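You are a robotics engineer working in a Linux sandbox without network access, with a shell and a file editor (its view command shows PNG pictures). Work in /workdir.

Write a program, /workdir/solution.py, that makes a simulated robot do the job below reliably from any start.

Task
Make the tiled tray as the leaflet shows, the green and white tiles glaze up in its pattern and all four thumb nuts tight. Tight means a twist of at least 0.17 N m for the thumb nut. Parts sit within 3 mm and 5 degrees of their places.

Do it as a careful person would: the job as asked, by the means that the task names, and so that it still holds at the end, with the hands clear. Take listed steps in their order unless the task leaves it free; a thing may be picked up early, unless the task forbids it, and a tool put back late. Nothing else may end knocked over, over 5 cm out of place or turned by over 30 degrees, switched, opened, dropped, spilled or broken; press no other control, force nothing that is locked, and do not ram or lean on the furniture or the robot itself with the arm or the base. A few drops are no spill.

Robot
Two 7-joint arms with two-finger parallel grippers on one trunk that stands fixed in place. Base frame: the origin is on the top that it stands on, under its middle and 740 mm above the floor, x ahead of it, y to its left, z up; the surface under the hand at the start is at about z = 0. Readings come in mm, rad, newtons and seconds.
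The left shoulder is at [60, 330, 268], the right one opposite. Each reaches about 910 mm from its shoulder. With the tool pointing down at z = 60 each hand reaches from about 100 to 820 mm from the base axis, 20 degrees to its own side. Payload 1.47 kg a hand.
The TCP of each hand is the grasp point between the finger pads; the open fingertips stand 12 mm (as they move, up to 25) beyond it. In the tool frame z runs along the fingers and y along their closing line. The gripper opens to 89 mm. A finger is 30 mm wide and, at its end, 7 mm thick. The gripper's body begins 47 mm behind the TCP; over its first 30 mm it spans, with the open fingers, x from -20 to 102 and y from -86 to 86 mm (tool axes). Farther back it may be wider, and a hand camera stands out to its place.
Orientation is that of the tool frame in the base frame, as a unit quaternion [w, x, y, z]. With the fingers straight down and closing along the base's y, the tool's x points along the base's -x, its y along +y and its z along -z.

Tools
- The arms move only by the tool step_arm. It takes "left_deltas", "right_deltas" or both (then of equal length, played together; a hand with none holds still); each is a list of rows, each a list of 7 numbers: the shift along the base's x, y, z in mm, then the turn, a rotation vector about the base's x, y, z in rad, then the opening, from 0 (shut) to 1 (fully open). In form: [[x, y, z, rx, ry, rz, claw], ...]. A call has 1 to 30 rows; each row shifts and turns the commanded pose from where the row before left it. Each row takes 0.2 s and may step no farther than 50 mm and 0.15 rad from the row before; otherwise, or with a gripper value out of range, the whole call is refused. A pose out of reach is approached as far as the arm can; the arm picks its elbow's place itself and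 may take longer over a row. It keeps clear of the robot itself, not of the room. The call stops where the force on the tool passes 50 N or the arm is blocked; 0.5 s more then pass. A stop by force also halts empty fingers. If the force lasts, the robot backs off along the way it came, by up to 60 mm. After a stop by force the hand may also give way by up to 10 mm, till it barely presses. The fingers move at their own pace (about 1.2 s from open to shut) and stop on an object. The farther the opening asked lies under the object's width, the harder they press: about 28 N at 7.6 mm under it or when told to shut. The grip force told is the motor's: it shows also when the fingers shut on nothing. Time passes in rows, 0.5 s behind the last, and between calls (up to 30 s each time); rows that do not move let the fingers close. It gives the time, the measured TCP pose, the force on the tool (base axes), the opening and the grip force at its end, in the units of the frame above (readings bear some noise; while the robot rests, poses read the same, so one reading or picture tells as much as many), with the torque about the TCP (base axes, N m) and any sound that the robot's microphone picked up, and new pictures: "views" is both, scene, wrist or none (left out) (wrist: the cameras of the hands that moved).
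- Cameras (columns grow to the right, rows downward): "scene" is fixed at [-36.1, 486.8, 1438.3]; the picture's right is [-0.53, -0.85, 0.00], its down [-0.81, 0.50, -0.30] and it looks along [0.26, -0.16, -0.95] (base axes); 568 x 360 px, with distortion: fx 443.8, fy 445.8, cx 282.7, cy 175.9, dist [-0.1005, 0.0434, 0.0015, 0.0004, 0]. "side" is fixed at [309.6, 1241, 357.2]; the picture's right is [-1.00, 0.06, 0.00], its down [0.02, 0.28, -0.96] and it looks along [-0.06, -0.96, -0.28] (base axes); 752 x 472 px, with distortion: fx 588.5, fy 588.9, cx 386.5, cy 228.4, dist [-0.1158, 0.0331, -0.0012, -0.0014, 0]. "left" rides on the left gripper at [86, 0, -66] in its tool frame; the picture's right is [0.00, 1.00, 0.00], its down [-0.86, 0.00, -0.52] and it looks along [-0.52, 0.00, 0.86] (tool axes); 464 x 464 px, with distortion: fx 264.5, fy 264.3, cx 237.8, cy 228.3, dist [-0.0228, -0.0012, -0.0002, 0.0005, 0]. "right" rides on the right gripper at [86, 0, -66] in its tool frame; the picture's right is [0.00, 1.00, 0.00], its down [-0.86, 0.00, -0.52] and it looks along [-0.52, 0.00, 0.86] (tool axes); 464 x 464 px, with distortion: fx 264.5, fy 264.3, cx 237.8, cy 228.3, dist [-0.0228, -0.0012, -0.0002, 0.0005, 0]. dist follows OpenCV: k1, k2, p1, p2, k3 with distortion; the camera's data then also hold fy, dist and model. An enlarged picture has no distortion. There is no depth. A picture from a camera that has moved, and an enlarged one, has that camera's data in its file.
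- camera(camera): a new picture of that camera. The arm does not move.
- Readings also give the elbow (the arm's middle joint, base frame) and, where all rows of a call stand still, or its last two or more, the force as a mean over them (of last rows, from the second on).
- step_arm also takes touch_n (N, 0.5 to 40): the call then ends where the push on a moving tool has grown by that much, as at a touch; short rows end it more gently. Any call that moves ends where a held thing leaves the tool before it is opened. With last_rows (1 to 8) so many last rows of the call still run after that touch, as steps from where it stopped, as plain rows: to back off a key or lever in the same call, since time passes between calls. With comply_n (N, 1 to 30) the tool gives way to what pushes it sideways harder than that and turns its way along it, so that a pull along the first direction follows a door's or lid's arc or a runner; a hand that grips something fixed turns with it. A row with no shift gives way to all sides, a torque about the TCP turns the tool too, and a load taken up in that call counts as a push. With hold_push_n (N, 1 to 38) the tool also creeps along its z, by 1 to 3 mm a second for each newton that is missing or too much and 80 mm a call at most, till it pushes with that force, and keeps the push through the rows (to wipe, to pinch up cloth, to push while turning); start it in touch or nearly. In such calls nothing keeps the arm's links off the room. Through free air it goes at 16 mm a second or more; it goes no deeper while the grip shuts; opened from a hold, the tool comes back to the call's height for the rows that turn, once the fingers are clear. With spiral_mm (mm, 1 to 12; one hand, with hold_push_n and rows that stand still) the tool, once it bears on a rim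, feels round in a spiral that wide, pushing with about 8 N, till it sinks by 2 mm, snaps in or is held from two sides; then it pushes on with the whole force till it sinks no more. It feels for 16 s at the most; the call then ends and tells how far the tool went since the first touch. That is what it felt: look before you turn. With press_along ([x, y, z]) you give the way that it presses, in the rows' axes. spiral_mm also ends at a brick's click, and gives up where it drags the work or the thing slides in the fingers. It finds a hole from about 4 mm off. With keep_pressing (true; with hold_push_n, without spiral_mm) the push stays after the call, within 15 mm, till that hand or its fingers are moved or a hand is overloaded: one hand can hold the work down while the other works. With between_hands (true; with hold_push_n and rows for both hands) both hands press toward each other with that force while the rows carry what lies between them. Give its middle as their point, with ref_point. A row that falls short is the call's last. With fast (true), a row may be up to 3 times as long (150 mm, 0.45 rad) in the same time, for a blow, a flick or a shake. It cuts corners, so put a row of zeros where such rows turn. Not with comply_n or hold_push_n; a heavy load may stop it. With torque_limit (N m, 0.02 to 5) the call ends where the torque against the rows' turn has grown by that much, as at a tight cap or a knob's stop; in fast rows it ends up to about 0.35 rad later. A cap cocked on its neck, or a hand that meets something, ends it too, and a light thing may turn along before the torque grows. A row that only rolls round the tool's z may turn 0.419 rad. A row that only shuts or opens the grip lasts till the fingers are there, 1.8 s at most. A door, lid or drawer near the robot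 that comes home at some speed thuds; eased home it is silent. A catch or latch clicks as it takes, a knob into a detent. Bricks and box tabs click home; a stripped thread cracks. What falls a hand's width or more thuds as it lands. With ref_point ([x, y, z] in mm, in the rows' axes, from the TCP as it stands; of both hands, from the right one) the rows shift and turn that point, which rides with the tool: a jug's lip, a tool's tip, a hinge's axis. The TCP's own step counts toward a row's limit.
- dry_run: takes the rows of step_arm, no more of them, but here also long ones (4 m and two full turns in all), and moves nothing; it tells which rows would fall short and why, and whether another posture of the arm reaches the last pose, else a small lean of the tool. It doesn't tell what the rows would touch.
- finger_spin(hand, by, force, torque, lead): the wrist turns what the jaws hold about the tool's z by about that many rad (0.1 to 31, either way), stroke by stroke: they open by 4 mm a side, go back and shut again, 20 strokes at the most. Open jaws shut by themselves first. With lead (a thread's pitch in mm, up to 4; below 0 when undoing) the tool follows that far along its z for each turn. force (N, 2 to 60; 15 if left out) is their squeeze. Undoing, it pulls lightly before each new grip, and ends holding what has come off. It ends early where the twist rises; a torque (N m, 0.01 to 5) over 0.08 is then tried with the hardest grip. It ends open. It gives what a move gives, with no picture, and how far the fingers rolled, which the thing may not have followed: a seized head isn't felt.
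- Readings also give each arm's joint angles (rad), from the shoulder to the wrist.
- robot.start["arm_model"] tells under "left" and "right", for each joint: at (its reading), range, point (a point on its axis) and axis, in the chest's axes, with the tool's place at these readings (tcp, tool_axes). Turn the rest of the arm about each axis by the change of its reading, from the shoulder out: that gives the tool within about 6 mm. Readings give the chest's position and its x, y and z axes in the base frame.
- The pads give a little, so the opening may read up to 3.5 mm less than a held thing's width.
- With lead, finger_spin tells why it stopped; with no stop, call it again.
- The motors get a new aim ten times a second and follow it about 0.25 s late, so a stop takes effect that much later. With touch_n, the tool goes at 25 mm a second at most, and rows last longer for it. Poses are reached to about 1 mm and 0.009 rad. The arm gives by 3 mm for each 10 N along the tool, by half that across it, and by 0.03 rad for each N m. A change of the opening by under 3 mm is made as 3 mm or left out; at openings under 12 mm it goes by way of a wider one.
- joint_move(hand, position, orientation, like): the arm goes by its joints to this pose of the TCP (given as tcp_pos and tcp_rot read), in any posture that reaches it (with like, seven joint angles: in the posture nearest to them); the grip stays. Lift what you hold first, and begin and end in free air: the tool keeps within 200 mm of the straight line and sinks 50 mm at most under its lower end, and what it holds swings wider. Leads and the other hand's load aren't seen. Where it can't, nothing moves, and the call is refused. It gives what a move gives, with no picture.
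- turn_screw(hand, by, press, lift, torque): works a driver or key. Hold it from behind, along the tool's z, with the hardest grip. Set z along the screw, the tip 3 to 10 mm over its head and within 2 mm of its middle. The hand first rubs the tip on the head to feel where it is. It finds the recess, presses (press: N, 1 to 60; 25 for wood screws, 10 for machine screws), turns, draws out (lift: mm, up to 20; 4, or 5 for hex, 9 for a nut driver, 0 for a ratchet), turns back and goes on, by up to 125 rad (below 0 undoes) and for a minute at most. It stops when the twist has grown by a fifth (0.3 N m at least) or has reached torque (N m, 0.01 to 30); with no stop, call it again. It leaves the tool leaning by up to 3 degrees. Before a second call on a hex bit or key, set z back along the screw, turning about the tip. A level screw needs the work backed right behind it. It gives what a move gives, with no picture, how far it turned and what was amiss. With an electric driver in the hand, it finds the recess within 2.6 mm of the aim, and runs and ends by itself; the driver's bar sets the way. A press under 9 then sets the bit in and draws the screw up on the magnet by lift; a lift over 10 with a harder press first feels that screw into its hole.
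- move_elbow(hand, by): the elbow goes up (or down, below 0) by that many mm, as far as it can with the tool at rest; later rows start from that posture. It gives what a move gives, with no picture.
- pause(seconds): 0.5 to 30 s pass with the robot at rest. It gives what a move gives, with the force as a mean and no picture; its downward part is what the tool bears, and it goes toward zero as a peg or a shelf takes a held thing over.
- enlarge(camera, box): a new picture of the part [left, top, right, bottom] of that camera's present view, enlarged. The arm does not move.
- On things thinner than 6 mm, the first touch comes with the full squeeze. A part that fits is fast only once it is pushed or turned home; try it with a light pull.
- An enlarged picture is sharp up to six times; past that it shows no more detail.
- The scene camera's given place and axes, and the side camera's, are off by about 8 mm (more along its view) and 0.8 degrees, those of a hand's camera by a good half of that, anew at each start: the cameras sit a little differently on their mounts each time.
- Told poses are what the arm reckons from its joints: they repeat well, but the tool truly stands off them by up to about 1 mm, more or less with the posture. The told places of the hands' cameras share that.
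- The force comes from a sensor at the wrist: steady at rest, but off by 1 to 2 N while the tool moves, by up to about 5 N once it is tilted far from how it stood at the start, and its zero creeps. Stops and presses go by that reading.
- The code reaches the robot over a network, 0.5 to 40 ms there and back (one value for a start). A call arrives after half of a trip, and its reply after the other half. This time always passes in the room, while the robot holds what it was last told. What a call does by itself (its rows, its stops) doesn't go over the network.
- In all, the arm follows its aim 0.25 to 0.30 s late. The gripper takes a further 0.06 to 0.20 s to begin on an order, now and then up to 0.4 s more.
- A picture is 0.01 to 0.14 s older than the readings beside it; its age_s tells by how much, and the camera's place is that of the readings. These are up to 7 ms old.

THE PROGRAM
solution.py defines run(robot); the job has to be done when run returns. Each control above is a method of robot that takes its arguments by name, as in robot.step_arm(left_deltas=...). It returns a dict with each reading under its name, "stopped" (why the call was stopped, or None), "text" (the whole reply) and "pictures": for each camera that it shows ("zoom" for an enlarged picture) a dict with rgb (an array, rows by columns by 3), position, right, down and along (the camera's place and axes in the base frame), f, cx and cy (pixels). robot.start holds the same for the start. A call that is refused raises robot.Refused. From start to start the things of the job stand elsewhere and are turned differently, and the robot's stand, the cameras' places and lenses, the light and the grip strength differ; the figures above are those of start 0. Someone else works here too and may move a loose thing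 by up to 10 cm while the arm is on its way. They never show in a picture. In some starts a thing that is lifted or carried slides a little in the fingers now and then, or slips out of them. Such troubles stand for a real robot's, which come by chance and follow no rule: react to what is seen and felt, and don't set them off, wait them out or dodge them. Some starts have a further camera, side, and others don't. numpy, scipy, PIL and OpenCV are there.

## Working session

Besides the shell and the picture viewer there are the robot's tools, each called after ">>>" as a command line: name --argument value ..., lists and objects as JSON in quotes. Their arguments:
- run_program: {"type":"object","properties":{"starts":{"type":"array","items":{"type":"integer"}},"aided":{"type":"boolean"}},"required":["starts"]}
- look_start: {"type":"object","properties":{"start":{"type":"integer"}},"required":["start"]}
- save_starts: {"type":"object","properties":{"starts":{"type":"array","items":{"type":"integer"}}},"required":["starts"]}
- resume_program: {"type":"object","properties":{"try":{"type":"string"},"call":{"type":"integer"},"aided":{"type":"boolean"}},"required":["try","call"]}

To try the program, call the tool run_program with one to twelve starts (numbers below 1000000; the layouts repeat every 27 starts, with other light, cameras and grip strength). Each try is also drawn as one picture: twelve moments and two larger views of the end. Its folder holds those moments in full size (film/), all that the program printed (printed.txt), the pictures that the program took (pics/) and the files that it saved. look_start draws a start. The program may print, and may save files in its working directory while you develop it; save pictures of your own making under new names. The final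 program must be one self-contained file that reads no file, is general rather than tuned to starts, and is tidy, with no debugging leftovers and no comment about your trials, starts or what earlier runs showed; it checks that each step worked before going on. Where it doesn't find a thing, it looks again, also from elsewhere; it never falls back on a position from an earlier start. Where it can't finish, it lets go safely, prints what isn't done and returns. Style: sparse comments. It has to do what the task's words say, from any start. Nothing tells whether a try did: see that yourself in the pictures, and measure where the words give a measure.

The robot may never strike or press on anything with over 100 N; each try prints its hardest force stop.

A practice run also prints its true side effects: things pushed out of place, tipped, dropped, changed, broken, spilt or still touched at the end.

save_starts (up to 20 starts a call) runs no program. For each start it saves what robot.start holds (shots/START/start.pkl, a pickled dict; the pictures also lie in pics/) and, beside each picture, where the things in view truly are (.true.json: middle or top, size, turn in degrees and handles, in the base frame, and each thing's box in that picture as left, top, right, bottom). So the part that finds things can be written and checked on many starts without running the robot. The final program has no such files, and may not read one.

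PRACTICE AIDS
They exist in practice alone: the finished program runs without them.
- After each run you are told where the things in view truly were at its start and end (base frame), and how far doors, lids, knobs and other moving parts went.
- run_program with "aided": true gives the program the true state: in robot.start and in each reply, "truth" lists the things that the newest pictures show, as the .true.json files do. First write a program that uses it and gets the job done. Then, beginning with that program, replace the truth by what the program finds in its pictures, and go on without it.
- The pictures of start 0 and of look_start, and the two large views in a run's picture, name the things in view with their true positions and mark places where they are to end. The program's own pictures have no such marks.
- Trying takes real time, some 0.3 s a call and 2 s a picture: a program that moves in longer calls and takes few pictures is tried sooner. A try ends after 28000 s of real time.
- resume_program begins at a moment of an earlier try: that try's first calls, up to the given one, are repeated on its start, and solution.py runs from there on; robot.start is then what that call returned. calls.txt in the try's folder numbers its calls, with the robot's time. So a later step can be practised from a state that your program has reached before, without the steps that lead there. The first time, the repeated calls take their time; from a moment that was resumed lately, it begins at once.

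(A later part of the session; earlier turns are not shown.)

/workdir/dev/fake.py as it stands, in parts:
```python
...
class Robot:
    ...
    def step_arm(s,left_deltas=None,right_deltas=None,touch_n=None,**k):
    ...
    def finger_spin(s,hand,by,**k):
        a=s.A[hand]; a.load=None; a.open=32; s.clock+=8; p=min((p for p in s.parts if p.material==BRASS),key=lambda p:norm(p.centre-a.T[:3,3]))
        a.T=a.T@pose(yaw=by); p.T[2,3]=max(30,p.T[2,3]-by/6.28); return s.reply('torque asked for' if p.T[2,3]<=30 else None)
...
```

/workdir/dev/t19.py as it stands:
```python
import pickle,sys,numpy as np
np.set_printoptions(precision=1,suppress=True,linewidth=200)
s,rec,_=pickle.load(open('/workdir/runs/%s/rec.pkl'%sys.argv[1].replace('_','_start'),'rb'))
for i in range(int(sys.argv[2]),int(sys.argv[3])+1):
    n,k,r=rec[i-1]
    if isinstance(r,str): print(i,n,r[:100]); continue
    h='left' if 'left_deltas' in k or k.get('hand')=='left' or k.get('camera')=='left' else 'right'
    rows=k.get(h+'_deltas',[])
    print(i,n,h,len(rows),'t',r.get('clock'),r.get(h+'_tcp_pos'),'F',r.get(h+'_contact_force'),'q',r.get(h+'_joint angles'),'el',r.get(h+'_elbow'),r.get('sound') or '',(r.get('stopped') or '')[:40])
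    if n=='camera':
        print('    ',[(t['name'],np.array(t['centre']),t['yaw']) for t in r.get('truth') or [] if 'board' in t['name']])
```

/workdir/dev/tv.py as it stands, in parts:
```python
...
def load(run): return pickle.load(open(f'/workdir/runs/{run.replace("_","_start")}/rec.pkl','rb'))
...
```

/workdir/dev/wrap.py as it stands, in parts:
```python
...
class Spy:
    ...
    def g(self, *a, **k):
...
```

View /workdir/runs/022_start32/film.png

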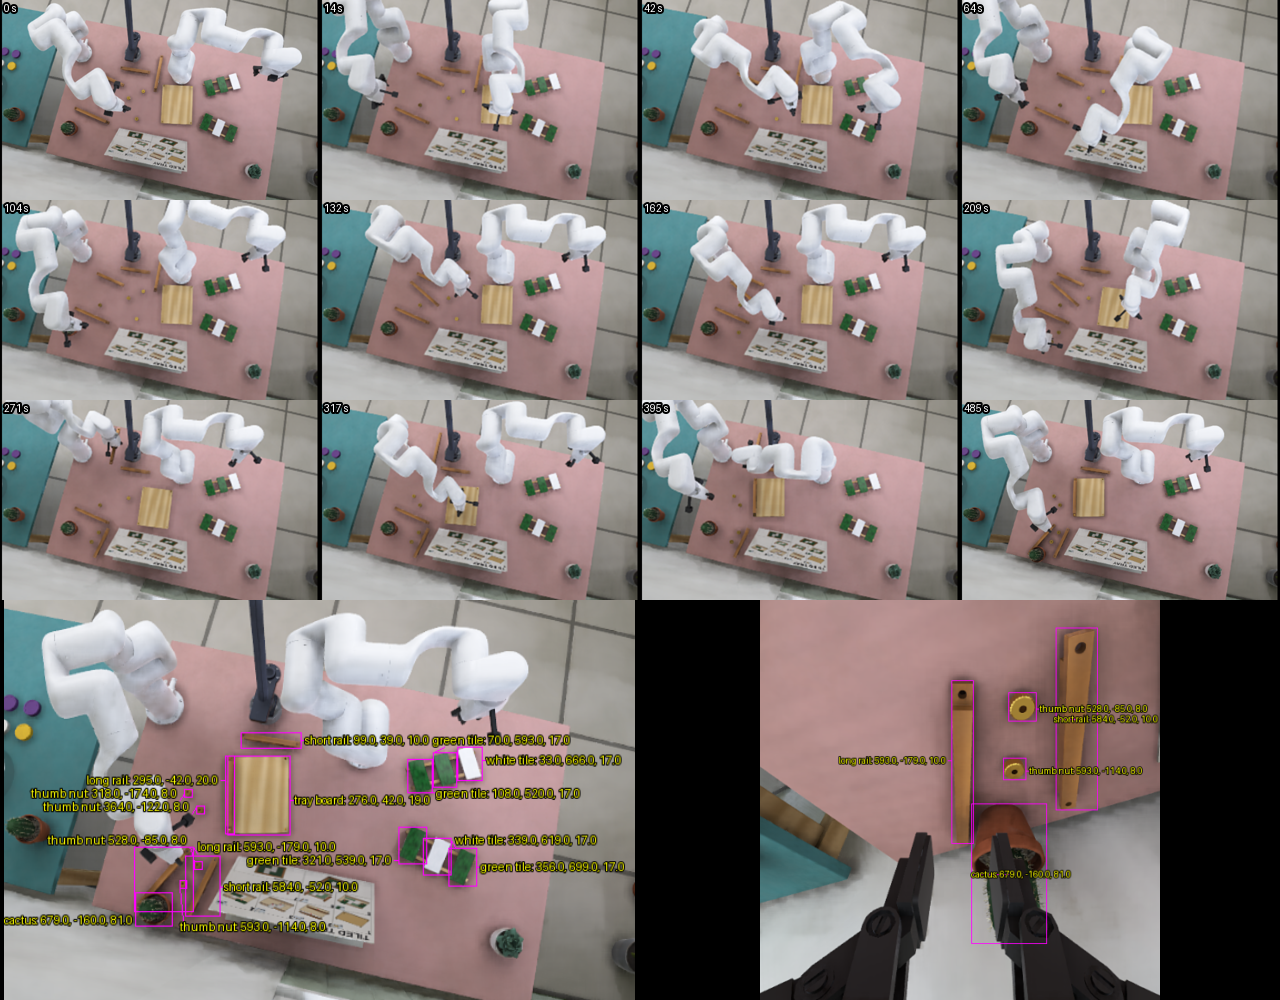

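```bash
cd /workdir && dev/lg 022_41 425 535 "unwind" | awk '/spin/{n++; if(n>6&&n%6) next} {print}' | cut -c1-200 | head -70
```

```text
426 touch (350.7,175.2,45.8|171.9) 3 -> 0.88 F[-0.3 0.9 0.6] dev[ 0.7 0.4 -4.6] open18.1
427 gauge_load L -> ['1.00/0.39/0.18'] grasp(13.7,-0.2,-35.4|0.5 t0.5) 
430 go L (371.7,292.3,170.0|-165.9) r314 roll0.4 rows4 risk 0.00 max 0.00 q35 [0.2 0.1] elb 12
432 track -> True ['0.94/0.46/0.09'] b(353.3,287.3,0.0|82.4) 
432 put_in S10
432 pick L tn(426.1,116.8,0.0|68.6) (0.0,0.0,31.4|-0.0) 2.09 40.00
432 go L (426.1,116.8,101.4|-171.4) r424 roll0.7 rows5 risk 0.00 max 0.00 q35 [0. 0.] elb 4
437 touch (425.5,116.6,31.4|-170.3) 0 -> 0.14 F[-0.4 1. 0.6] dev[-0.2 -1. -0.3] open40.1
439 go L (297.8,382.8,89.0|-97.6) r244 roll1.2 rows12 risk 0.02 max 0.02 q35 [ 0.3 -0. ] elb 6
441 gauge_load L -> ['0.92/0.58/0.88'] grasp(0.6,-0.3,-30.3|-0.0) 
441 track -> True ['0.97/0.26/0.20'] b(353.3,286.9,0.0|82.4) 
447 touch (283.1,408.7,60.3|-97.6) -2 -> 6.76 F[-0.8 0.3 1. ] dev[-0.8 -0.1 3.8] open21.7
451 start_thread L (283.1,408.7,60.3|-97.6) -> True F[ 1. 1.3 -3.3] open21.7
452 tighten S10 L (282.8,408.3,30.0|-97.6)
462 spin 2.05 0.25 -> False F[-0.2 1. 0.7] open33.2
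464 spin 2.05 0.25 -> False F[-0.4 1. 0.6] open34.0
466 spin 2.05 0.25 -> False F[-0.2 1.3 0.2] open34.0
468 spin 2.05 0.25 -> False F[-0.3 1. 0.3] open34.0
470 spin 2.05 0.25 -> False F[-0.2 1.1 0.9] open34.0
472 spin 2.05 0.25 -> False F[-0.1 1. 0.7] open34.0
484 spin 2.05 0.25 -> False F[-0.8 0.7 0.1] open33.2
496 spin 2.05 0.25 -> False F[-0.1 1.6 0.6] open33.2
508 spin 2.05 0.25 -> False F[-0.7 1.3 0.7] open33.2
508 MISHAP the thumb nut does not get tight
508 free_hands
509 go L (364.2,269.9,170.0|122.5) r310 roll-0.8 rows5 risk 0.01 max 0.02 q35 [-0.3 -0.2] elb 45
511 track -> True ['0.98/0.45/0.08'] b(353.3,286.6,0.0|82.2) 
511 go L (364.1,269.5,170.0|122.4) r310 roll-0.8 rows1 risk 0.01 max 0.01 q35 [-0.1 -0. ] elb 12
513 track -> True ['0.96/0.45/0.08'] b(353.3,286.7,0.0|82.1) 
513 tighten S10
513 go L (283.2,408.4,81.8|-157.9) r237 roll0.0 rows10 risk 0.01 max 0.01 q35 [-0.1 -0. ] elb 10
523 go L (372.8,281.8,170.0|165.8) r317 roll-0.1 rows5 risk 0.00 max 0.00 q35 [-0.1 -0.1] elb 20
525 track -> True ['0.96/0.41/0.11'] b(353.1,286.7,0.0|82.1) 
525 put_in S11
525 pick L tn(300.9,-60.8,0.0|163.7) (0.0,0.0,31.4|-0.0) 5.24 40.00
525 go L (300.9,-60.8,101.4|103.7) r459 roll-0.3 rows10 risk 0.00 max 0.00 q35 [0.1 0. ] elb 7
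530 touch (301.0,-61.5,31.4|110.9) 0 -> 0.04 F[-0.6 0.8 0.7] dev[ 0.5 -0.8 -0.1] open40.5
532 go L (408.1,191.0,98.0|-157.9) r375 roll0.8 rows12 risk 0.01 max 0.01 q35 [ 0.5 -0.1] elb 21
534 gauge_load L -> ['0.99/0.57/0.89'] grasp(1.4,-0.3,-30.8|-0.0 t0.9) 
534 track -> True ['0.90/0.21/0.31'] b(352.2,285.9,0.0|82.1) 
```

```bash
cd /workdir && for s in 27 35 38 41 42 45 51 53 29 36 50; do echo "== $s"; grep -B2 "MISHAP" runs/022_start$s/out.txt | grep -v "^--\|does not get tight\|spin" | sed 's/  */ /g; s/out of reach, approached as far as the arm can//; s/; the commanded pose.*//; s/q35.*//' | cut -c1-150 | awk 'NR<=15'; done
```

```text
== 27
 54 104 touch (320.2,305.9,22.4|171.2) 4 -> -0.01 F[ 0.3 -0.2 -0.1] dev[ 0.8 0. -2.2] open88.8
 57 110 STOP step_arm stopped in row 3 (left hand): the held thing left the tool
 57 110 MISHAP the part slipped out of the fingers
== 35
 126 216 touch (600.6,503.1,37.1|124.1) 0 -> 0.16 F[-0.1 0.5 -0.1] dev[-0.5 0.6 1.8] open66.9
 128 219 STOP step_arm stopped in row 3 (left hand): the held thing left the tool
 128 219 MISHAP the part slipped out of the fingers
 270 436 track view -> True ['0.98/0.33/0.17'] b(407.8,207.2,0.0|-51.9) 
 274 440 STOP step_arm stopped in row 1 (left hand): the held thing left the tool
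 274 440 MISHAP the part slipped out of the fingers
 297 479 go L (206.3,-9.6,85.5|39.6) r370 roll-1.3 rows11 risk 0.02 max 0.07 
 298 481 STOP step_arm stopped in row 8 (left hand): the held thing left the tool
 298 481 MISHAP the part slipped out of the fingers
== 38
 65 111 go L (324.5,-200.7,71.1|89.8) r593 roll-0.5 rows10 risk 0.02 max 0.02 
 68 127 touch (324.5,-200.7,22.4|89.8) 4 -> -0.11 F[ 0.3 -0.3 0.4] dev[-0.7 -0.7 1.5] open88.8
 71 135 MISHAP the left hand did not get to its aim
 108 200 touch (133.5,-206.5,31.4|-86.8 t25.8) 0 -> 0.30 F[0.2 0.1 0.1] dev[-0.1 -0. -2.6] open35.6
 110 203 STOP step_arm stopped in row 5 (right hand): the held thing left the tool
 110 203 MISHAP the part slipped out of the fingers
== 41
 47 80 go L (378.8,314.9,71.1|-98.0) r319 roll1.5 rows12 risk 0.02 max 0.02 
 50 94 touch (378.8,314.9,22.4|-98.0) 4 -> -0.11 F[ 0.8 -0.3 0.4] dev[ 1.1 -0.2 -2.4] open88.7
 53 100 MISHAP the left hand did not get to its aim
 896 2834 touch (457.9,382.5,60.0|20.6 t0.4) -2 -> 6.49 F[0.6 1.4 2.8] dev[-0.1 -0. 1.5] open21.7
 898 2837 KEY left hand  row 8 (row 8: joint 7 at its end (1 is at the shoulder); short by 1.0 mm and 0.105 rad)
 898 2837 MISHAP the left hand did not get to its aim
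 return action(*arguments)
 File "solution.py", line 1831, in build
 if len(MISHAPS) > DEV.get('cap', 99): raise RuntimeError('cap')
== 42
 67 138 touch (419.6,121.1,22.4|131.7) 4 -> -0.41 F[ 0. -0.2 0.5] dev[ 0.1 -0.5 -2.3] open88.7
 70 143 STOP step_arm stopped in row 3 (left hand): the held thing left the tool
 70 143 MISHAP the part slipped out of the fingers
 448 864 go L (477.9,446.8,101.4|-130.1) r434 roll0.6 rows7 risk 0.28 max 1.28 
 450 869 forget tn(477.9,446.8,0.0|-130.1)
 450 869 MISHAP the thumb nut is no longer where it was
 454 872 go L (550.9,474.2,101.4|139.0) r512 roll-1.0 rows12 risk 0.31 max 0.66 
 456 877 forget tn(550.9,474.2,0.0|139.0)
 456 877 MISHAP the thumb nut is no longer where it was
== 45
 70 126 touch (261.2,203.0,22.4|92.4) 4 -> 0.09 F[-0.3 -0.1 1. ] dev[ 1. -1. -0.1] open88.8
 75 142 STOP step_arm stopped in row 3 (left hand): the held thing left the tool
 75 142 MISHAP the part slipped out of the fingers
== 51
 82 143 touch (275.1,6.2,31.4|-90.8) 0 -> 0.34 F[ 0. -0.1 0. ] dev[-0.2 -0.2 -0.9] open40.9
 83 144 forget tn(275.1,6.2,0.0|-90.8)
 83 144 MISHAP the fingers missed the thumb nut
 128 231 touch (430.3,-169.0,31.4|-124.0) 0 -> 0.20 F[ 0.2 -0.2 0.2] dev[-0.2 0.3 0.7] open35.7
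 130 234 STOP step_arm stopped in row 4 (right hand): the held thing left the tool
 130 234 MISHAP the part slipped out of the fingers
 177 321 touch (430.8,-301.3,29.3|26.3 t55.0) 6 -> 1.59 F[ 0.4 -0.9 0.9] dev[ 0.6 -0.8 -1.7] open19.9
 179 325 KEY right hand  row 1 (row 1: joint 1, 6 at its end (1 is at the shoulder); short by 6.0 mm and 0.0 rad)
 179 325 MISHAP the right hand did not get to its aim
 441 791 touch (506.2,-53.2,37.1|148.9) 0 -> 0.06 F[-0.3 0.4 0.1] dev[-0.4 -0.8 -1.2] open68.2
 442 792 forget gt(506.2,-53.2,12.0|148.9)
 442 792 MISHAP the fingers missed the green tile
 467 846 go R (319.1,32.7,84.2|-179.3) r446 roll-0.9 rows7 risk 0.01 max 0.33 
 468 847 STOP step_arm stopped in row 4 (right hand): the held thing left the tool
 468 847 MISHAP the part slipped out of the fingers
== 53
 88 158 go R (263.4,135.0,82.4|-85.7) r508 roll0.5 rows6 risk 0.00 max 0.01 
 91 165 touch (263.4,135.0,22.4|-85.7) 4 -> -0.31 F[-0.4 -0.7 1. ] dev[ 0.2 -0.3 -3.6] open88.8
 95 174 MISHAP the right hand did not get to its aim
== 29
 88 175 touch (334.9,305.2,22.4|-138.8) 4 -> -0.11 F[-0.2 0.1 0.2] dev[-0. -0. 6.9] open88.8
 93 192 STOP step_arm stopped in row 3 (left hand): the held thing left the tool
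 93 192 MISHAP the part slipped out of the fingers
== 36
 53 93 go L (310.0,329.9,330.0|135.3) r250 roll-0.8 rows12 risk 0.01 max 0.01 
 54 97 STOP step_arm stopped in row 9 (left hand): the arm was blocked
 55 99 MISHAP the left hand did not get to its aim
 87 155 touch (766.0,-53.0,31.4|169.3 t25.8) 0 -> 0.20 F[-0.1 0.2 -0.1] dev[ 0.4 -0.2 -0.8] open36.4
 88 156 forget lr(776.9,-55.0,0.0|169.3)
 88 156 MISHAP the fingers missed the long rail
 169 304 KEY right hand  row 1 (row 1: the arm would meet the robot's body; short by 11.0 mm and 0.0 rad)
 170 305 KEY right hand  row 1 (row 1: the arm would meet the robot's body; short by 3.0 mm and 0.0 rad)
 170 305 MISHAP the right hand did not get to its aim
 184 330 go L (298.8,256.0,330.0|126.5) r250 roll-0.6 rows3 risk 0.00 max 0.00 
 186 335 KEY right hand  row 9 (row 9: the arm would meet the other arm; short by 25.0 mm and 0.105 rad)
 187 336 MISHAP the right hand did not get to its aim
 194 346 go L (384.8,229.4,330.0|126.9) r340 roll-0.6 rows3 risk 0.00 max 0.00 
 196 353 KEY right hand  row 11 (row 11: the arm would meet the robot's body; short by 12.0 mm and 0.052 rad)
 197 354 MISHAP the right hand did not get to its aim
== 50
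 83 142 go R (284.2,308.8,82.4|-111.9) r677 roll-0.0 rows11 risk 0.08 max 0.08 
 86 150 touch (284.2,308.8,22.4|-111.9) 4 -> -0.01 F[0.1 0. 0.6] dev[-0.8 0.8 -1. ] open88.8
 90 163 MISHAP the right hand did not get to its aim
 122 210 go R (298.7,-256.0,330.0|-156.0) r250 roll0.1 rows2 risk 0.17 max 0.17 
 124 215 STOP step_arm stopped in row 13 (left hand): the held thing left the tool
 124 215 MISHAP the part slipped out of the fingers
```

```bash
cd /workdir && cat > dev/t20.py <<'E'
import pickle,sys,numpy as np,re
s,rec,_=pickle.load(open('/workdir/runs/%s/rec.pkl'%sys.argv[1].replace('_','_start'),'rb'))
t0=0
for i,(n,k,r) in enumerate(rec,1):
    if isinstance(r,str): continue
    if int(sys.argv[2])<=i<=int(sys.argv[3]) and (n=='finger_spin' or 'torque_limit' in k):
        h=k.get('hand') or ('left' if 'left_deltas' in k else 'right')
        print(i,n[:6],h[0],'dt%.0f'%(r['clock']-t0),'z',r[h+'_tcp_pos'][2],'op',r[h+'_opening'],'g',r[h+'_grasp_force'],'T',r[h+'_torque'][2],(r['stopped'] or '')[:int(sys.argv[4])],[ (kk,r[kk]) for kk in r if 'roll' in kk or 'turn' in kk])
    t0=r.get('clock',t0)
E
python3 dev/t20.py 022_41 450 523 150 | awk 'NR<14||NR>26'; echo; python3 dev/t20.py 022_41 524 610 150 | head -14; echo; python3 dev/t20.py 022_53 0 9999 150 | head -12
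```

```text
456 step_a l dt8 z 61.4 op 22.0 g 19.6 T 0.0  [("left joints allow a turn about the tool's z of", [4.887, -2.269])]
457 step_a l dt9 z 62.1 op 21.3 g 19.3 T -0.01  [("left joints allow a turn about the tool's z of", [4.887, -2.269])]
458 step_a l dt9 z 61.9 op 21.7 g 19.6 T 0.0  [("left joints allow a turn about the tool's z of", [4.887, -2.269])]
459 step_a l dt8 z 61.3 op 22.0 g 18.7 T 0.0  [("left joints allow a turn about the tool's z of", [4.887, -2.269])]
460 step_a l dt9 z 61.2 op 21.3 g 19.7 T 0.01  [("left joints allow a turn about the tool's z of", [4.887, -2.269])]
461 step_a l dt9 z 61.2 op 22.0 g 19.4 T 0.0  [("left joints allow a turn about the tool's z of", [4.887, -2.269])]
462 finger l dt8 z 60.8 op 33.2 g 0.1 T -0.01  [('fingers rolled', 2.059)]
464 finger l dt8 z 61.4 op 34.0 g 0.0 T 0.0  [('fingers rolled', 2.059)]
466 finger l dt8 z 60.8 op 34.0 g 0.1 T -0.02  [('fingers rolled', 2.059)]
468 finger l dt8 z 61.6 op 34.0 g 0.0 T 0.0  [('fingers rolled', 2.059)]
470 finger l dt8 z 61.2 op 34.0 g 0.0 T -0.02  [('fingers rolled', 2.059)]
472 finger l dt8 z 61.0 op 34.0 g 0.0 T -0.01  [('fingers rolled', 2.059)]
474 finger l dt10 z 61.4 op 32.9 g 0.1 T -0.01  [('fingers rolled', 2.059)]
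502 finger l dt10 z 60.9 op 33.2 g 0.1 T -0.01  [('fingers rolled', 2.059)]
504 finger l dt10 z 61.0 op 33.2 g 0.1 T -0.01  [('fingers rolled', 2.059)]
506 finger l dt10 z 61.2 op 33.2 g 0.1 T -0.01  [('fingers rolled', 2.059)]
508 finger l dt10 z 60.9 op 33.2 g 0.0 T -0.01  [('fingers rolled', 2.059)]
518 finger l dt9 z 60.9 op 33.2 g 0.0 T 0.01  [('fingers rolled', 2.059)]
520 finger l dt10 z 61.4 op 33.2 g 0.0 T 0.0  [('fingers rolled', 2.059)]
522 finger l dt13 z 61.0 op 33.6 g 0.1 T 0.0 the twist at the wrist rose to the torque asked for [('fingers rolled', 0.698)]

549 step_a l dt8 z 62.3 op 22.0 g 19.4 T 0.02  [("left joints allow a turn about the tool's z of", [3.84, -2.269])]
550 step_a l dt9 z 61.6 op 21.7 g 19.2 T 0.0  [("left joints allow a turn about the tool's z of", [3.84, -2.269])]
551 step_a l dt9 z 61.7 op 21.7 g 19.8 T 0.01  [("left joints allow a turn about the tool's z of", [3.84, -2.269])]
552 step_a l dt9 z 61.4 op 22.0 g 19.9 T 0.01  [("left joints allow a turn about the tool's z of", [3.84, -2.269])]
553 step_a l dt9 z 62.1 op 21.7 g 19.2 T 0.0  [("left joints allow a turn about the tool's z of", [3.84, -2.269])]
554 step_a l dt9 z 61.5 op 22.0 g 19.1 T 0.01  [("left joints allow a turn about the tool's z of", [3.84, -2.269])]
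555 finger l dt8 z 61.0 op 34.0 g 0.0 T 0.01  [('fingers rolled', 2.059)]
557 finger l dt8 z 62.2 op 34.0 g 0.1 T -0.01  [('fingers rolled', 2.059)]
559 finger l dt8 z 60.3 op 34.0 g 0.1 T 0.0  [('fingers rolled', 2.059)]
561 finger l dt8 z 61.9 op 34.0 g 0.0 T 0.01  [('fingers rolled', 2.059)]
563 finger l dt8 z 60.0 op 32.9 g 0.1 T 0.0  [('fingers rolled', 2.059)]
565 finger l dt8 z 61.4 op 33.2 g 0.2 T 0.0  [('fingers rolled', 2.059)]
567 finger l dt17 z 61.1 op 33.2 g 0.0 T 0.0  [('fingers rolled', 2.059)]
569 finger l dt10 z 61.3 op 33.2 g 0.0 T 0.02  [('fingers rolled', 2.059)]

424 step_a r dt8 z 61.7 op 21.9 g 16.6 T 0.01  [("right joints allow a turn about the tool's z of", [5.411, -1.92])]
425 step_a r dt8 z 61.7 op 21.3 g 16.9 T -0.02  [("right joints allow a turn about the tool's z of", [5.411, -1.92])]
426 step_a r dt8 z 61.6 op 21.9 g 16.5 T 0.01  [("right joints allow a turn about the tool's z of", [5.411, -1.92])]
427 step_a r dt8 z 61.3 op 21.9 g 16.6 T -0.01  [("right joints allow a turn about the tool's z of", [5.411, -1.92])]
428 step_a r dt8 z 61.3 op 21.6 g 15.9 T 0.02  [("right joints allow a turn about the tool's z of", [5.411, -1.92])]
429 step_a r dt8 z 61.5 op 21.9 g 16.0 T -0.01  [("right joints allow a turn about the tool's z of", [5.411, -1.92])]
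430 finger r dt8 z 61.0 op 32.7 g 0.1 T -0.01  [('fingers rolled', 2.059)]
432 finger r dt8 z 61.1 op 32.7 g 0.0 T -0.01  [('fingers rolled', 2.059)]
434 finger r dt8 z 60.8 op 32.7 g 0.1 T -0.01  [('fingers rolled', 2.059)]
436 finger r dt8 z 61.3 op 32.4 g 0.1 T 0.0  [('fingers rolled', 2.059)]
438 finger r dt8 z 61.5 op 32.4 g 0.0 T -0.01  [('fingers rolled', 2.059)]
440 finger r dt22 z 60.5 op 32.7 g 0.1 T -0.01 the twist at the wrist rose to the torque asked for [('fingers rolled', 1.396)]
```

```bash
cd /workdir && cat > dev/t21.py <<'E'
import pickle,sys,numpy as np,glob
for d in sorted(glob.glob('/workdir/runs/%s*'%sys.argv[1])):
    s,rec,_=pickle.load(open(d+'/rec.pkl','rb')); t0=0; o=''; g=[]
    for i,(n,k,r) in enumerate(rec,1):
        if isinstance(r,str): continue
        if 'torque_limit' in k:
            o+='q!' if r['stopped'] else 'q'; g.append(max(r['left_grasp_force'],r['right_grasp_force']))
        if n=='finger_spin':
            dt=r['clock']-t0; st=r['stopped'] or ''
            o+=('T%.1f '%r['fingers rolled'] if 'asked for' in st else '?(%s)'%st[:60] if st else '.' if dt<9 else '%x'%min(int(dt/2),15))
        t0=r.get('clock',t0)
    print(d[-7:],'g%.0f'%np.median(g or [0]),o[:420])
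E
python3 dev/t21.py 022; python3 - <<'E'
import pickle
s,rec,_=pickle.load(open('/workdir/runs/022_start41/rec.pkl','rb'))
for i in (567,569): print(rec[i-1][1]); print(rec[i-1][2]['text'][:900]); print()
E
```

```text
start27 g21 qqqqqq......T0.0 qqqqqq.....T1.5 qqqqqq.....T1.4 qqqqqq......9T0.2 
start29 g16 qqqqqq......8T0.2 qqqqqq......89888T0.2 qqqqqq.....cT0.4 qqqqqq......44498T0.6 
start32 g0 
start35 g16 qqqqqq......T0.0 qqqqqq7.8.8.fT0.0 qqqqqq......988T0.8 qqqqqq......4T0.0 
start36 g16 qqqqqq......T1.0 qqqqqq......84T0.7 qqqqqq.....T1.4 qqqqqq......T1.6 
start38 g22 qqqqqq......T0.2 qqqqqq......T1.1 qqqqqq.....T1.5 qqqqqq.....T1.4 
start41 g19 qqqqqq......45448889444444544444T0.7 qqqqqq......84444558444884.484.584.5..44.44444..4.4444.444.444844.8.4.4.444444.4444..44444444444444444.4444444444444444444554555555T0.6 qqqqqq......88859595555555845477c77b88c7887877787888787887888887888888888889888777788888888bb777888888adabbbbcbebcccebT0.6 qqqqqq......488874444555445454744.744.4488.4..454..4.....8444.44...44....44...
start42 g16 qqqqqq.....T1.4 qqqqqq......T0.9 qqqqqq......T0.9 qqqqqq.......T0.4 
start45 g16 qqqqqq......T0.0 qqqqqq.....T1.4 qqqqqq.....T1.4 qqqqqq.....T1.4 
start50 g16 qqqqqq......T0.2 qqqqqq......T0.2 qqqqqq......8.5T0.8 qqqqqq.....d8458c8T0.2 
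start51 g16 qqqqqq......54T0.0 qqqqqq.....T1.4 qqqqqq......9T0.2 qqqqqq......cT0.0 
start53 g16 qqqqqq.....T1.4 qqqqqq.....T1.4 qqqqqq......T0.0 qqqqqq.....T1.4 
{'hand': 'left', 'by': 2.05, 'lead': 1.0, 'torque': 0.25}
clock: 1298.8
left_tcp_pos: [421.6, 163.9, 61.1]
left_tcp_rot: [-0.001, -0.678, 0.735, -0.002]
left_contact_force: [0.1, 1.0, 1.5]
left_mean force: [0.15, 1.14, 1.29]
left_torque: [-0.13, 0.03, 0.0]
left_opening: 33.2
left_grasp_force: 0.0
left_joint angles: [0.143, 0.075, 0.283, 2.508, -0.033, 0.559, -1.197]
left_elbow: [128.8, 305.0, 555.9]
right_tcp_pos: [385.1, -229.6, 329.6]
right_tcp_rot: [0.0, 0.973, 0.23, 0.0]
right_contact_force: [0.0, -0.1, 0.7]
right_mean force: [0.03, -0.17, 0.68]
right_torque: [0.01, -0.03, -0.02]
right_opening: 26.4
right_grasp_force: 0.0
right_joint angles: [0.583, -0.487, -0.22, 2.197, -0.103, 1.421, -0.061]
right_elbow: [-9.8, -390.0, 551.1]
chest position: [-0.0, 0.1, 268.1]
chest axes: [[1.0, 0.0, 0.0], [0.0, 1.0, 0.0], [0.0, 0.0, 1.0]]
fingers rolled: 2.059
strokes: 3

{'hand': 'left', 'by': 2.05, 'lead': 1.0, 'torque': 0.25}
clock: 1310.4
left_tcp_pos: [421.8, 164.3, 61.3]
left_tcp_rot: [-0.001, -0.674, 0.738, 0.002]
left_contact_force: [0.2, 1.4, 1.2]
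left_mean force: [0.05, 1.43, 1.22]
left_torque: [-0.19, 0.05, 0.02]
left_opening: 33.2
left_grasp_force: 0.0
left_joint angles: [0.143, 0.077, 0.283, 2.503, -0.04, 0.569, -1.203]
left_elbow: [129.9, 304.9, 556.0]
right_tcp_pos: [385.1, -229.6, 329.6]
right_tcp_rot: [0.0, 0.973, 0.23, 0.0]
right_contact_force: [0.0, -0.2, 0.7]
right_mean force: [0.04, -0.14, 0.68]
right_torque: [0.03, -0.02, -0.02]
right_opening: 26.4
right_grasp_force: 0.0
right_joint angles: [0.583, -0.487, -0.22, 2.197, -0.103, 1.421, -0.061]
right_elbow: [-9.8, -390.0, 551.1]
chest position: [-0.0, 0.1, 268.1]
chest axes: [[1.0, 0.0, 0.0], [0.0, 1.0, 0.0], [0.0, 0.0, 1.0]]
fingers rolled: 2.059
strokes: 2
```

```bash
cd /workdir && cat > solution.py <<'E'
import numpy as np
def run(robot):
    r = robot.start
    def go(rows, **k):
        nonlocal r
        r = robot.step_arm(left_deltas=rows, **k); return r
    def turn(a, c, n=1, **k): return go([[0,0,0,0,0,-a/n,c]]*n, **k)
    tz = lambda: round(r['left_torque'][2]*100)
    op = 33/88.8
    turn(-2.05, op, 6); print('open', tz())
    for rep in range(2):
        turn(0, 0); print('grip', r['left_grasp_force'], r['left_opening'], tz(), r['left_contact_force'])
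        o = []
        for i in range(24):
            turn(0.05, 0); o.append('%d/%.1f' % (tz(), r['left_opening']))
        print(' '.join(o))
        turn(0, op); turn(-1.2, op, 4)
    for lim in (0.2, 0.22, 0.25, 0.3):
        turn(0, 0); q = r['left_joint angles'][6]; turn(1.2, 0, 30, torque_limit=lim); d = abs(r['left_joint angles'][6] - q)
        print(lim, 'rolled %.2f' % d, tz(), (r['stopped'] or '')[:110])
        turn(0, op); turn(-d, op, 4)
    for k in (dict(torque=0.21), dict(torque=0.23, force=60), dict(torque=0.25, force=60), dict(torque=0.3, force=60)):
        q = r['left_joint angles'][6]; r = robot.finger_spin(hand='left', by=1.2, lead=1.0, **k)
        print(k, r['fingers rolled'], r['strokes'], r['stopped']); turn(-abs(r['left_joint angles'][6] - q), op, 4)
    turn(1.2, op, 4); turn(0, 0); o = []
    for i in range(24):
        turn(-0.02, 0); o.append('%d' % tz())
    print('undo', ' '.join(o))
E
```

```text
(no output)
```

>>> resume_program --try "022_start41" --call 472

```text
start 41: the program ran to its end; ended at 990 s after 105 calls; force stops 0; side effects: tt nut is still touched; picture: runs/023_start41/film.png
truly, at the start (base frame, mm): tray board middle [378.0, 315.0, 19.0], turned -98.0 degrees; long rail middle [409.0, -172.0, 10.0], turned 169.0 degrees; short rail middle [176.0, -119.0, 10.0], turned -71.0 degrees; long rail middle [197.0, 168.0, 10.0], turned -99.0 degrees; short rail middle [355.0, -10.0, 10.0], turned -96.0 degrees; white tile middle [449.0, 625.0, 17.0], turned -10.0 degrees; white tile middle [171.0, 578.0, 17.0], turned -2.0 degrees; green tile middle [165.0, 414.0, 17.0], turned -2.0 degrees; green tile middle [168.0, 496.0, 17.0], turned -2.0 degrees; green tile middle [435.0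, 544.0, 17.0], turned -10.0 degrees; green tile middle [463.0, 706.0, 17.0], turned -10.0 degrees; thumb nut middle [300.0, -62.0, 8.0], turned -54.0 degrees; thumb nut middle [425.0, 117.0, 8.0], turned 3.0 degrees; thumb nut middle [566.0, 166.0, 8.0], turned -29.0 degrees; thumb nut middle [429.0, -109.0, 8.0], turned 61.0 degrees; leaflet middle [643.0, 424.0, 133.0], turned -83.0 degrees
truly, at the end (base frame, mm): tray board middle [352.0, 287.0, 19.0], turned -98.0 degrees; long rail middle [267.0, 299.0, 20.0], turned 82.0 degrees; short rail middle [337.0, 176.0, 20.0], turned -8.0 degrees; long rail middle [438.0, 275.0, 20.0], turned -98.0 degrees; short rail middle [368.0, 397.0, 20.0], turned -8.0 degrees; white tile middle [332.0, 315.0, 15.0], turned 172.0 degrees; white tile middle [375.0, 258.0, 15.0], turned -8.0 degrees; green tile middle [369.0, 207.0, 15.0], turned -8.0 degrees; green tile middle [338.0, 366.0, 15.0], turned -7.0 degrees; green tile middle [297.0, 243.0, 15.0], turned 83.0 degrees; green tile middle [411.0, 330.0, 15.0], turned -98.0 degrees; thumb nut middle [300.0, -62.0, 8.0], turned -54.0 degrees; thumb nut middle [282.0, 408.0, 38.0], turned 61.0 degrees; thumb nut middle [566.0, 166.0, 8.0], turned -29.0 degrees; thumb nut middle [429.0, -109.0, 8.0], turned 61.0 degrees; tile rest middle [168.0, 496.0, 6.0], turned -92.0 degrees
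open 0
grip 19.8 21.3 2 [0.0, 1.3, 0.2]
15/21.3 18/21.7 15/21.7 13/22.0 13/22.0 12/22.0 10/22.0 7/22.0 6/21.7 6/21.7 11/21.3 19/21.3 21/21.7 13/21.7 13/22.0 16/22.0 11/22.0 9/22.0 7/22.0 6/21.7 5/21.7 13/21.3 18/21.7 20/21.7
grip 20.1 21.7 -1 [-1.3, 1.4, 0.3]
9/21.3 16/21.3 15/21.7 17/21.7 15/22.0 12/22.0 13/22.0 5/22.0 6/22.0 4/21.7 4/21.7 14/21.3 14/21.7 18/21.7 16/21.7 14/22.0 13/22.0 11/22.0 9/22.0 5/21.7 2/21.7 8/21.7 12/21.3 21/21.7
0.2 rolled 0.13 -6 stopped in row 5 (left hand): the torque grew by the amount asked; the commanded pose is now the measured one
0.22 rolled 0.12 -6 stopped in row 4 (left hand): the torque grew by the amount asked; the commanded pose is now the measured one
0.25 rolled 1.06 16 
0.3 rolled 1.05 7 
{'torque': 0.21} 1.204 2 None
{'torque': 0.23, 'force': 60} 1.204 2 None
{'torque': 0.25, 'force': 60} 1.204 2 None
{'torque': 0.3, 'force': 60} 1.204 2 None
undo -14 -16 -9 -19 -16 -14 -14 -12 -10 -9 -11 -2 -9 -7 -6 -5 -4 -8 -9 -13 -5 -18 -21 -11
```

```bash
cd /workdir && python3 - <<'E'
import pickle,glob,numpy as np
for d in sorted(glob.glob('/workdir/runs/0[12]*')):
    try: s,rec,_=pickle.load(open(d+'/rec.pkl','rb'))
    except Exception: continue
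    if d.split('/')[-1][:3] not in ('011','015','016','022'): continue
    g={}
    for n,k,r in rec:
        if n=='step_arm' and not isinstance(r,str):
            for h in('left','right'):
                rows=k.get(h+'_deltas')
                if rows and r[h+'_grasp_force']>5:
                    g.setdefault((h[0],round(rows[-1][6]*88.8)),[]).append(r[h+'_grasp_force'])
    print(d[-11:],{'%s%d'%k:round(float(np.median(v)),1) for k,v in sorted(g.items()) if len(v)>3})
E
python3 dev/t20.py 022_29 0 9999 30 | grep finger | sed -n '9,21p' | cut -c1-90; python3 dev/t20.py 022_35 0 9999 30 | grep finger | sed -n '1,15p' | cut -c1-90
```

```text
/015_start1 {'l8': 26.7, 'l12': 25.1, 'l39': 26.1, 'r8': 24.5, 'r12': 24.9, 'r16': 16.1}
015_start10 {'l8': 24.4, 'l12': 25.6, 'l16': 16.3, 'l39': 26.1, 'r12': 25.0}
015_start13 {'l8': 21.6, 'l39': 21.2, 'r8': 20.6, 'r39': 22.1}
/015_start2 {'l8': 24.8, 'l12': 24.9, 'l16': 21.4, 'l39': 26.2, 'r8': 27.9, 'r12': 24.1, 'r39': 25.8}
015_start21 {'l8': 24.8, 'l12': 23.7, 'l16': 21.7, 'l39': 26.0, 'r8': 26.6, 'r12': 24.9, 'r39': 25.5}
015_start25 {'l8': 26.2, 'l12': 24.9, 'l16': 16.3, 'l39': 26.1, 'r8': 27.3, 'r12': 24.8, 'r39': 26.1}
/015_start4 {'l8': 23.1, 'l12': 24.0, 'l39': 25.2, 'r8': 23.2, 'r12': 22.8, 'r16': 15.9}
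/015_start9 {'l8': 22.1, 'l39': 23.4, 'r8': 22.6, 'r39': 24.2}
016_start12 {'l39': 25.9, 'r8': 25.9, 'r12': 25.0}
016_start13 {'l8': 21.8, 'l12': 19.8, 'l39': 21.6, 'r8': 20.8, 'r12': 21.5}
016_start16 {'l39': 25.9, 'r8': 27.3, 'r12': 26.1, 'r39': 27.0}
016_start19 {'l8': 24.8, 'l12': 25.4, 'l39': 26.1, 'r8': 27.4, 'r12': 23.6}
016_start20 {'l8': 24.7, 'l12': 24.9, 'l39': 26.1, 'r8': 26.1, 'r12': 24.1}
016_start22 {'l8': 24.9, 'l12': 24.8, 'l39': 26.0, 'r8': 25.6, 'r12': 24.6, 'r39': 26.1}
/016_start6 {'l8': 24.3, 'l12': 23.1, 'l39': 24.1, 'r8': 25.3, 'r12': 23.6}
/016_start9 {'l12': 22.8, 'l39': 24.6, 'r8': 23.8, 'r12': 21.3, 'r39': 24.4}
022_start27 {'l8': 25.0, 'l12': 25.6, 'l16': 21.3, 'l39': 26.0, 'r8': 24.5, 'r12': 23.9, 'r16': 20.6}
022_start29 {'l8': 25.1, 'l12': 25.2, 'l16': 16.3, 'l39': 26.0, 'r8': 25.2, 'r12': 23.8, 'r16': 16.5}
022_start32 {'l8': 24.8, 'r8': 24.4, 'r12': 22.8}
022_start35 {'l8': 25.2, 'l12': 24.6, 'l16': 16.4, 'l39': 26.1, 'r8': 23.6, 'r12': 24.8, 'r16': 16.5}
022_start36 {'l8': 24.0, 'l12': 24.9, 'l16': 16.8, 'l39': 25.1, 'r8': 26.4, 'r12': 24.9, 'r16': 16.4, 'r39': 25.8}
022_start38 {'l8': 25.6, 'l12': 23.4, 'l16': 21.6, 'l39': 25.9, 'r8': 25.9, 'r12': 23.9, 'r16': 21.6, 'r39': 25.3}
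022_start41 {'l8': 16.9, 'l12': 17.3, 'l16': 19.2, 'l39': 18.1, 'r8': 18.5, 'r16': 19.2}
022_start42 {'l8': 25.8, 'l12': 24.4, 'l16': 16.5, 'l39': 26.1, 'r8': 24.4, 'r12': 24.6, 'r16': 16.4}
022_start45 {'l8': 23.9, 'l12': 25.1, 'l16': 16.4, 'l39': 26.1, 'r8': 24.6, 'r12': 23.9, 'r16': 16.2, 'r39': 26.1}
022_start50 {'l8': 27.9, 'l39': 25.3, 'r8': 25.7, 'r12': 25.0, 'r16': 16.3, 'r39': 26.0}
022_start51 {'l12': 25.1, 'l16': 16.5, 'l39': 25.9, 'r8': 26.1, 'r12': 24.5, 'r16': 16.2, 'r39': 26.1}
022_start53 {'l8': 26.5, 'l39': 26.1, 'r8': 27.2, 'r12': 24.2, 'r16': 16.4, 'r39': 26.2}
555 finger r dt8 z 60.9 op 32.4 g 0.0 T 0.01  [('fingers rolled', 2.059)]
557 finger r dt8 z 61.7 op 32.4 g 0.0 T 0.01  [('fingers rolled', 2.059)]
559 finger r dt8 z 60.9 op 32.4 g 0.1 T 0.02  [('fingers rolled', 2.059)]
561 finger r dt8 z 61.4 op 32.4 g 0.0 T 0.01  [('fingers rolled', 2.059)]
563 finger r dt8 z 60.7 op 32.8 g 0.1 T 0.02  [('fingers rolled', 2.059)]
565 finger r dt8 z 60.8 op 32.8 g 0.0 T 0.0  [('fingers rolled', 2.059)]
567 finger r dt17 z 60.9 op 33.6 g 0.0 T 0.01  [('fingers rolled', 2.059)]
569 finger r dt19 z 60.7 op 32.4 g 0.1 T 0.02  [('fingers rolled', 2.059)]
571 finger r dt17 z 60.9 op 32.4 g 0.0 T 0.01  [('fingers rolled', 2.059)]
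573 finger r dt17 z 60.8 op 32.8 g 0.0 T 0.01  [('fingers rolled', 2.059)]
575 finger r dt18 z 60.9 op 32.8 g 0.2 T 0.01  [('fingers rolled', 2.059)]
577 finger r dt12 z 60.9 op 33.6 g 0.0 T 0.01 the twist at the wrist rose to [('fingers ro
614 finger l dt8 z 61.8 op 32.8 g 0.1 T 0.01  [('fingers rolled', 2.059)]
484 finger l dt8 z 61.1 op 32.7 g 0.0 T 0.0  [('fingers rolled', 2.059)]
486 finger l dt8 z 61.0 op 32.7 g 0.0 T 0.01  [('fingers rolled', 2.059)]
488 finger l dt8 z 60.9 op 32.7 g 0.0 T 0.0  [('fingers rolled', 2.059)]
490 finger l dt8 z 61.4 op 32.7 g 0.1 T 0.0  [('fingers rolled', 2.059)]
492 finger l dt8 z 61.4 op 32.7 g 0.1 T 0.0  [('fingers rolled', 2.059)]
494 finger l dt8 z 61.3 op 33.4 g 0.0 T 0.01  [('fingers rolled', 2.059)]
496 finger l dt12 z 61.0 op 32.7 g 0.0 T 0.02 the twist at the wrist rose to [('fingers ro
532 finger r dt16 z 61.5 op 32.7 g 0.1 T -0.03  [('fingers rolled', 2.059)]
534 finger r dt8 z 61.3 op 32.7 g 0.0 T -0.01  [('fingers rolled', 2.059)]
536 finger r dt16 z 61.3 op 32.3 g 0.1 T -0.03  [('fingers rolled', 2.059)]
538 finger r dt8 z 61.1 op 32.3 g 0.0 T -0.02  [('fingers rolled', 2.059)]
540 finger r dt16 z 60.6 op 32.3 g 0.0 T -0.03  [('fingers rolled', 2.059)]
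542 finger r dt8 z 60.3 op 32.7 g 0.0 T -0.02  [('fingers rolled', 2.059)]
544 finger r dt38 z 60.7 op 33.8 g 0.1 T -0.01  [('fingers rolled', 2.059)]
546 finger r dt12 z 61.5 op 33.4 g 0.1 T -0.01 the twist at the wrist rose to [('fingers r
```

```bash
cd /workdir && for a in "32 95 99" "32 157 162" "32 172 175" "38 68 71" "41 50 53" "53 91 95" "50 86 90" "45 70 75" "29 88 93"; do set -- $a; python3 dev/t19.py 022_$1 $2 $3 | sed 's/ q .*el \[[^]]*\]//' | cut -c1-130; echo; done
```

```text
95 step_arm left 14 t 190.8 [299.5, 352.3, 22.4] F [0.6, 0.0, 0.7]  stopped in row 10 (left hand): the force
96 step_arm left 2 t 191.7 [300.4, 352.5, 22.1] F [-8.6, -0.5, 31.0]  
97 step_arm left 30 t 198.3 [332.3, 268.4, 20.7] F [-1.1, 4.2, 25.1]  
98 step_arm left 30 t 202.8 [352.1, 217.1, 21.2] F [0.4, 0.8, 4.0]  stopped in row 20 (left hand): the force
99 step_arm left 4 t 204.1 [351.0, 216.7, 69.7] F [0.0, -0.1, 0.6]  

157 step_arm right 16 t 309.8 [301.5, 213.7, 22.7] F [0.6, 0.0, 0.9]  stopped in row 12 (right hand): the forc
158 step_arm right 2 t 310.7 [302.6, 215.1, 22.4] F [-2.3, -7.1, 17.2]  
159 step_arm right 30 t 317.2 [304.1, 128.7, 21.7] F [0.5, 1.3, 13.1]  
160 step_arm right 30 t 323.8 [303.7, 40.3, 20.3] F [-0.5, 4.8, 11.9]  
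161 step_arm right 1 t 324.5 [303.6, 37.3, 20.4] F [-0.1, 5.8, 11.7]  
162 step_arm right 4 t 325.4 [301.7, 30.6, 48.6] F [-0.1, -0.3, 0.3]  stopped in row 3 (right hand): the held 

172 step_arm right 15 t 343.7 [308.4, 45.9, 23.0] F [0.2, -0.4, 0.7]  stopped in row 11 (right hand): the forc
173 step_arm right 2 t 344.6 [308.7, 46.3, 22.3] F [-5.1, -7.2, 21.1]  
174 step_arm right 11 t 347.4 [283.1, 50.0, 21.9] F [3.7, 0.0, 15.1]  
175 step_arm right 4 t 348.7 [278.5, 45.3, 62.5] F [0.4, -0.2, 0.0]  

68 step_arm left 16 t 127.4 [323.8, -201.4, 22.3] F [0.3, -0.3, 0.4]  stopped in row 13 (left hand): the force
69 step_arm left 2 t 128.3 [324.6, -202.2, 22.1] F [-1.5, 4.8, 16.1]  
70 step_arm left 21 t 133.1 [325.5, -146.4, 21.7] F [0.9, -5.4, 10.7]  
71 step_arm left 4 t 134.6 [323.5, -139.7, 61.8] F [0.6, -0.3, -0.4]  

50 step_arm left 16 t 94.0 [379.9, 314.7, 22.3] F [0.8, -0.3, 0.4]  stopped in row 13 (left hand): the force
51 step_arm left 2 t 95.1 [382.2, 314.6, 21.3] F [-8.0, 1.0, 30.5]  
52 step_arm left 15 t 98.7 [358.0, 285.0, 20.6] F [3.5, 3.8, 19.7]  
53 step_arm left 4 t 100.0 [349.1, 284.6, 63.9] F [0.1, -0.1, 0.3]  

91 step_arm right 15 t 164.7 [263.6, 134.7, 22.1] F [-0.4, -0.7, 1.0]  stopped in row 14 (right hand): the forc
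92 step_arm right 2 t 165.6 [264.8, 135.2, 21.5] F [-3.3, -8.8, 20.5]  
93 step_arm right 30 t 172.2 [266.9, 52.1, 21.3] F [0.2, 0.2, 15.7]  
94 step_arm right 1 t 172.9 [266.9, 52.0, 21.3] F [-0.5, 3.9, 14.3]  
95 step_arm right 4 t 174.3 [264.1, 44.5, 62.2] F [-0.3, -0.4, 0.4]  

86 step_arm right 13 t 150.3 [283.4, 309.6, 22.4] F [0.1, 0.0, 0.6]  stopped in row 10 (right hand): the forc
87 step_arm right 2 t 151.2 [283.9, 311.1, 22.2] F [-1.6, -4.3, 13.1]  
88 step_arm right 30 t 157.8 [322.7, 232.8, 21.9] F [0.1, 1.5, 10.7]  
89 step_arm right 15 t 161.3 [339.8, 194.2, 21.9] F [-1.4, 4.2, 10.3]  
90 step_arm right 4 t 162.7 [341.4, 187.3, 61.7] F [0.2, 0.1, -0.1]  

70 step_arm left 15 t 126.3 [262.2, 202.0, 22.5] F [-0.3, -0.1, 1.0]  stopped in row 12 (left hand): the force
71 step_arm left 2 t 127.2 [263.7, 201.9, 21.9] F [-6.4, 8.2, 32.9]  
72 step_arm left 30 t 133.9 [251.9, 108.0, 20.7] F [0.1, 3.6, 26.1]  
73 step_arm left 30 t 140.5 [235.8, 21.6, 19.8] F [0.0, 11.2, 31.3]  
74 step_arm left 1 t 141.2 [234.4, 13.6, 19.8] F [-0.1, 0.9, 23.8]  
75 step_arm left 4 t 142.2 [232.0, 19.5, 47.3] F [0.2, -0.2, 0.3]  stopped in row 3 (left hand): the held t

88 step_arm left 15 t 174.7 [334.9, 305.2, 22.3] F [-0.2, 0.1, 0.2]  stopped in row 12 (left hand): the force
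89 step_arm left 2 t 175.7 [336.7, 304.1, 21.8] F [-6.7, -2.5, 25.1]  
90 step_arm left 30 t 182.3 [301.2, 226.9, 19.7] F [3.6, 5.9, 17.2]  
91 step_arm left 30 t 188.9 [262.4, 148.5, 19.4] F [5.3, 8.2, 19.4]  
92 step_arm left 8 t 191.1 [251.4, 126.3, 19.4] F [4.8, 6.5, 19.7]  
93 step_arm left 4 t 192.1 [246.4, 127.9, 47.5] F [0.1, 0.4, -0.2]  stopped in row 3 (left hand): the held t
```

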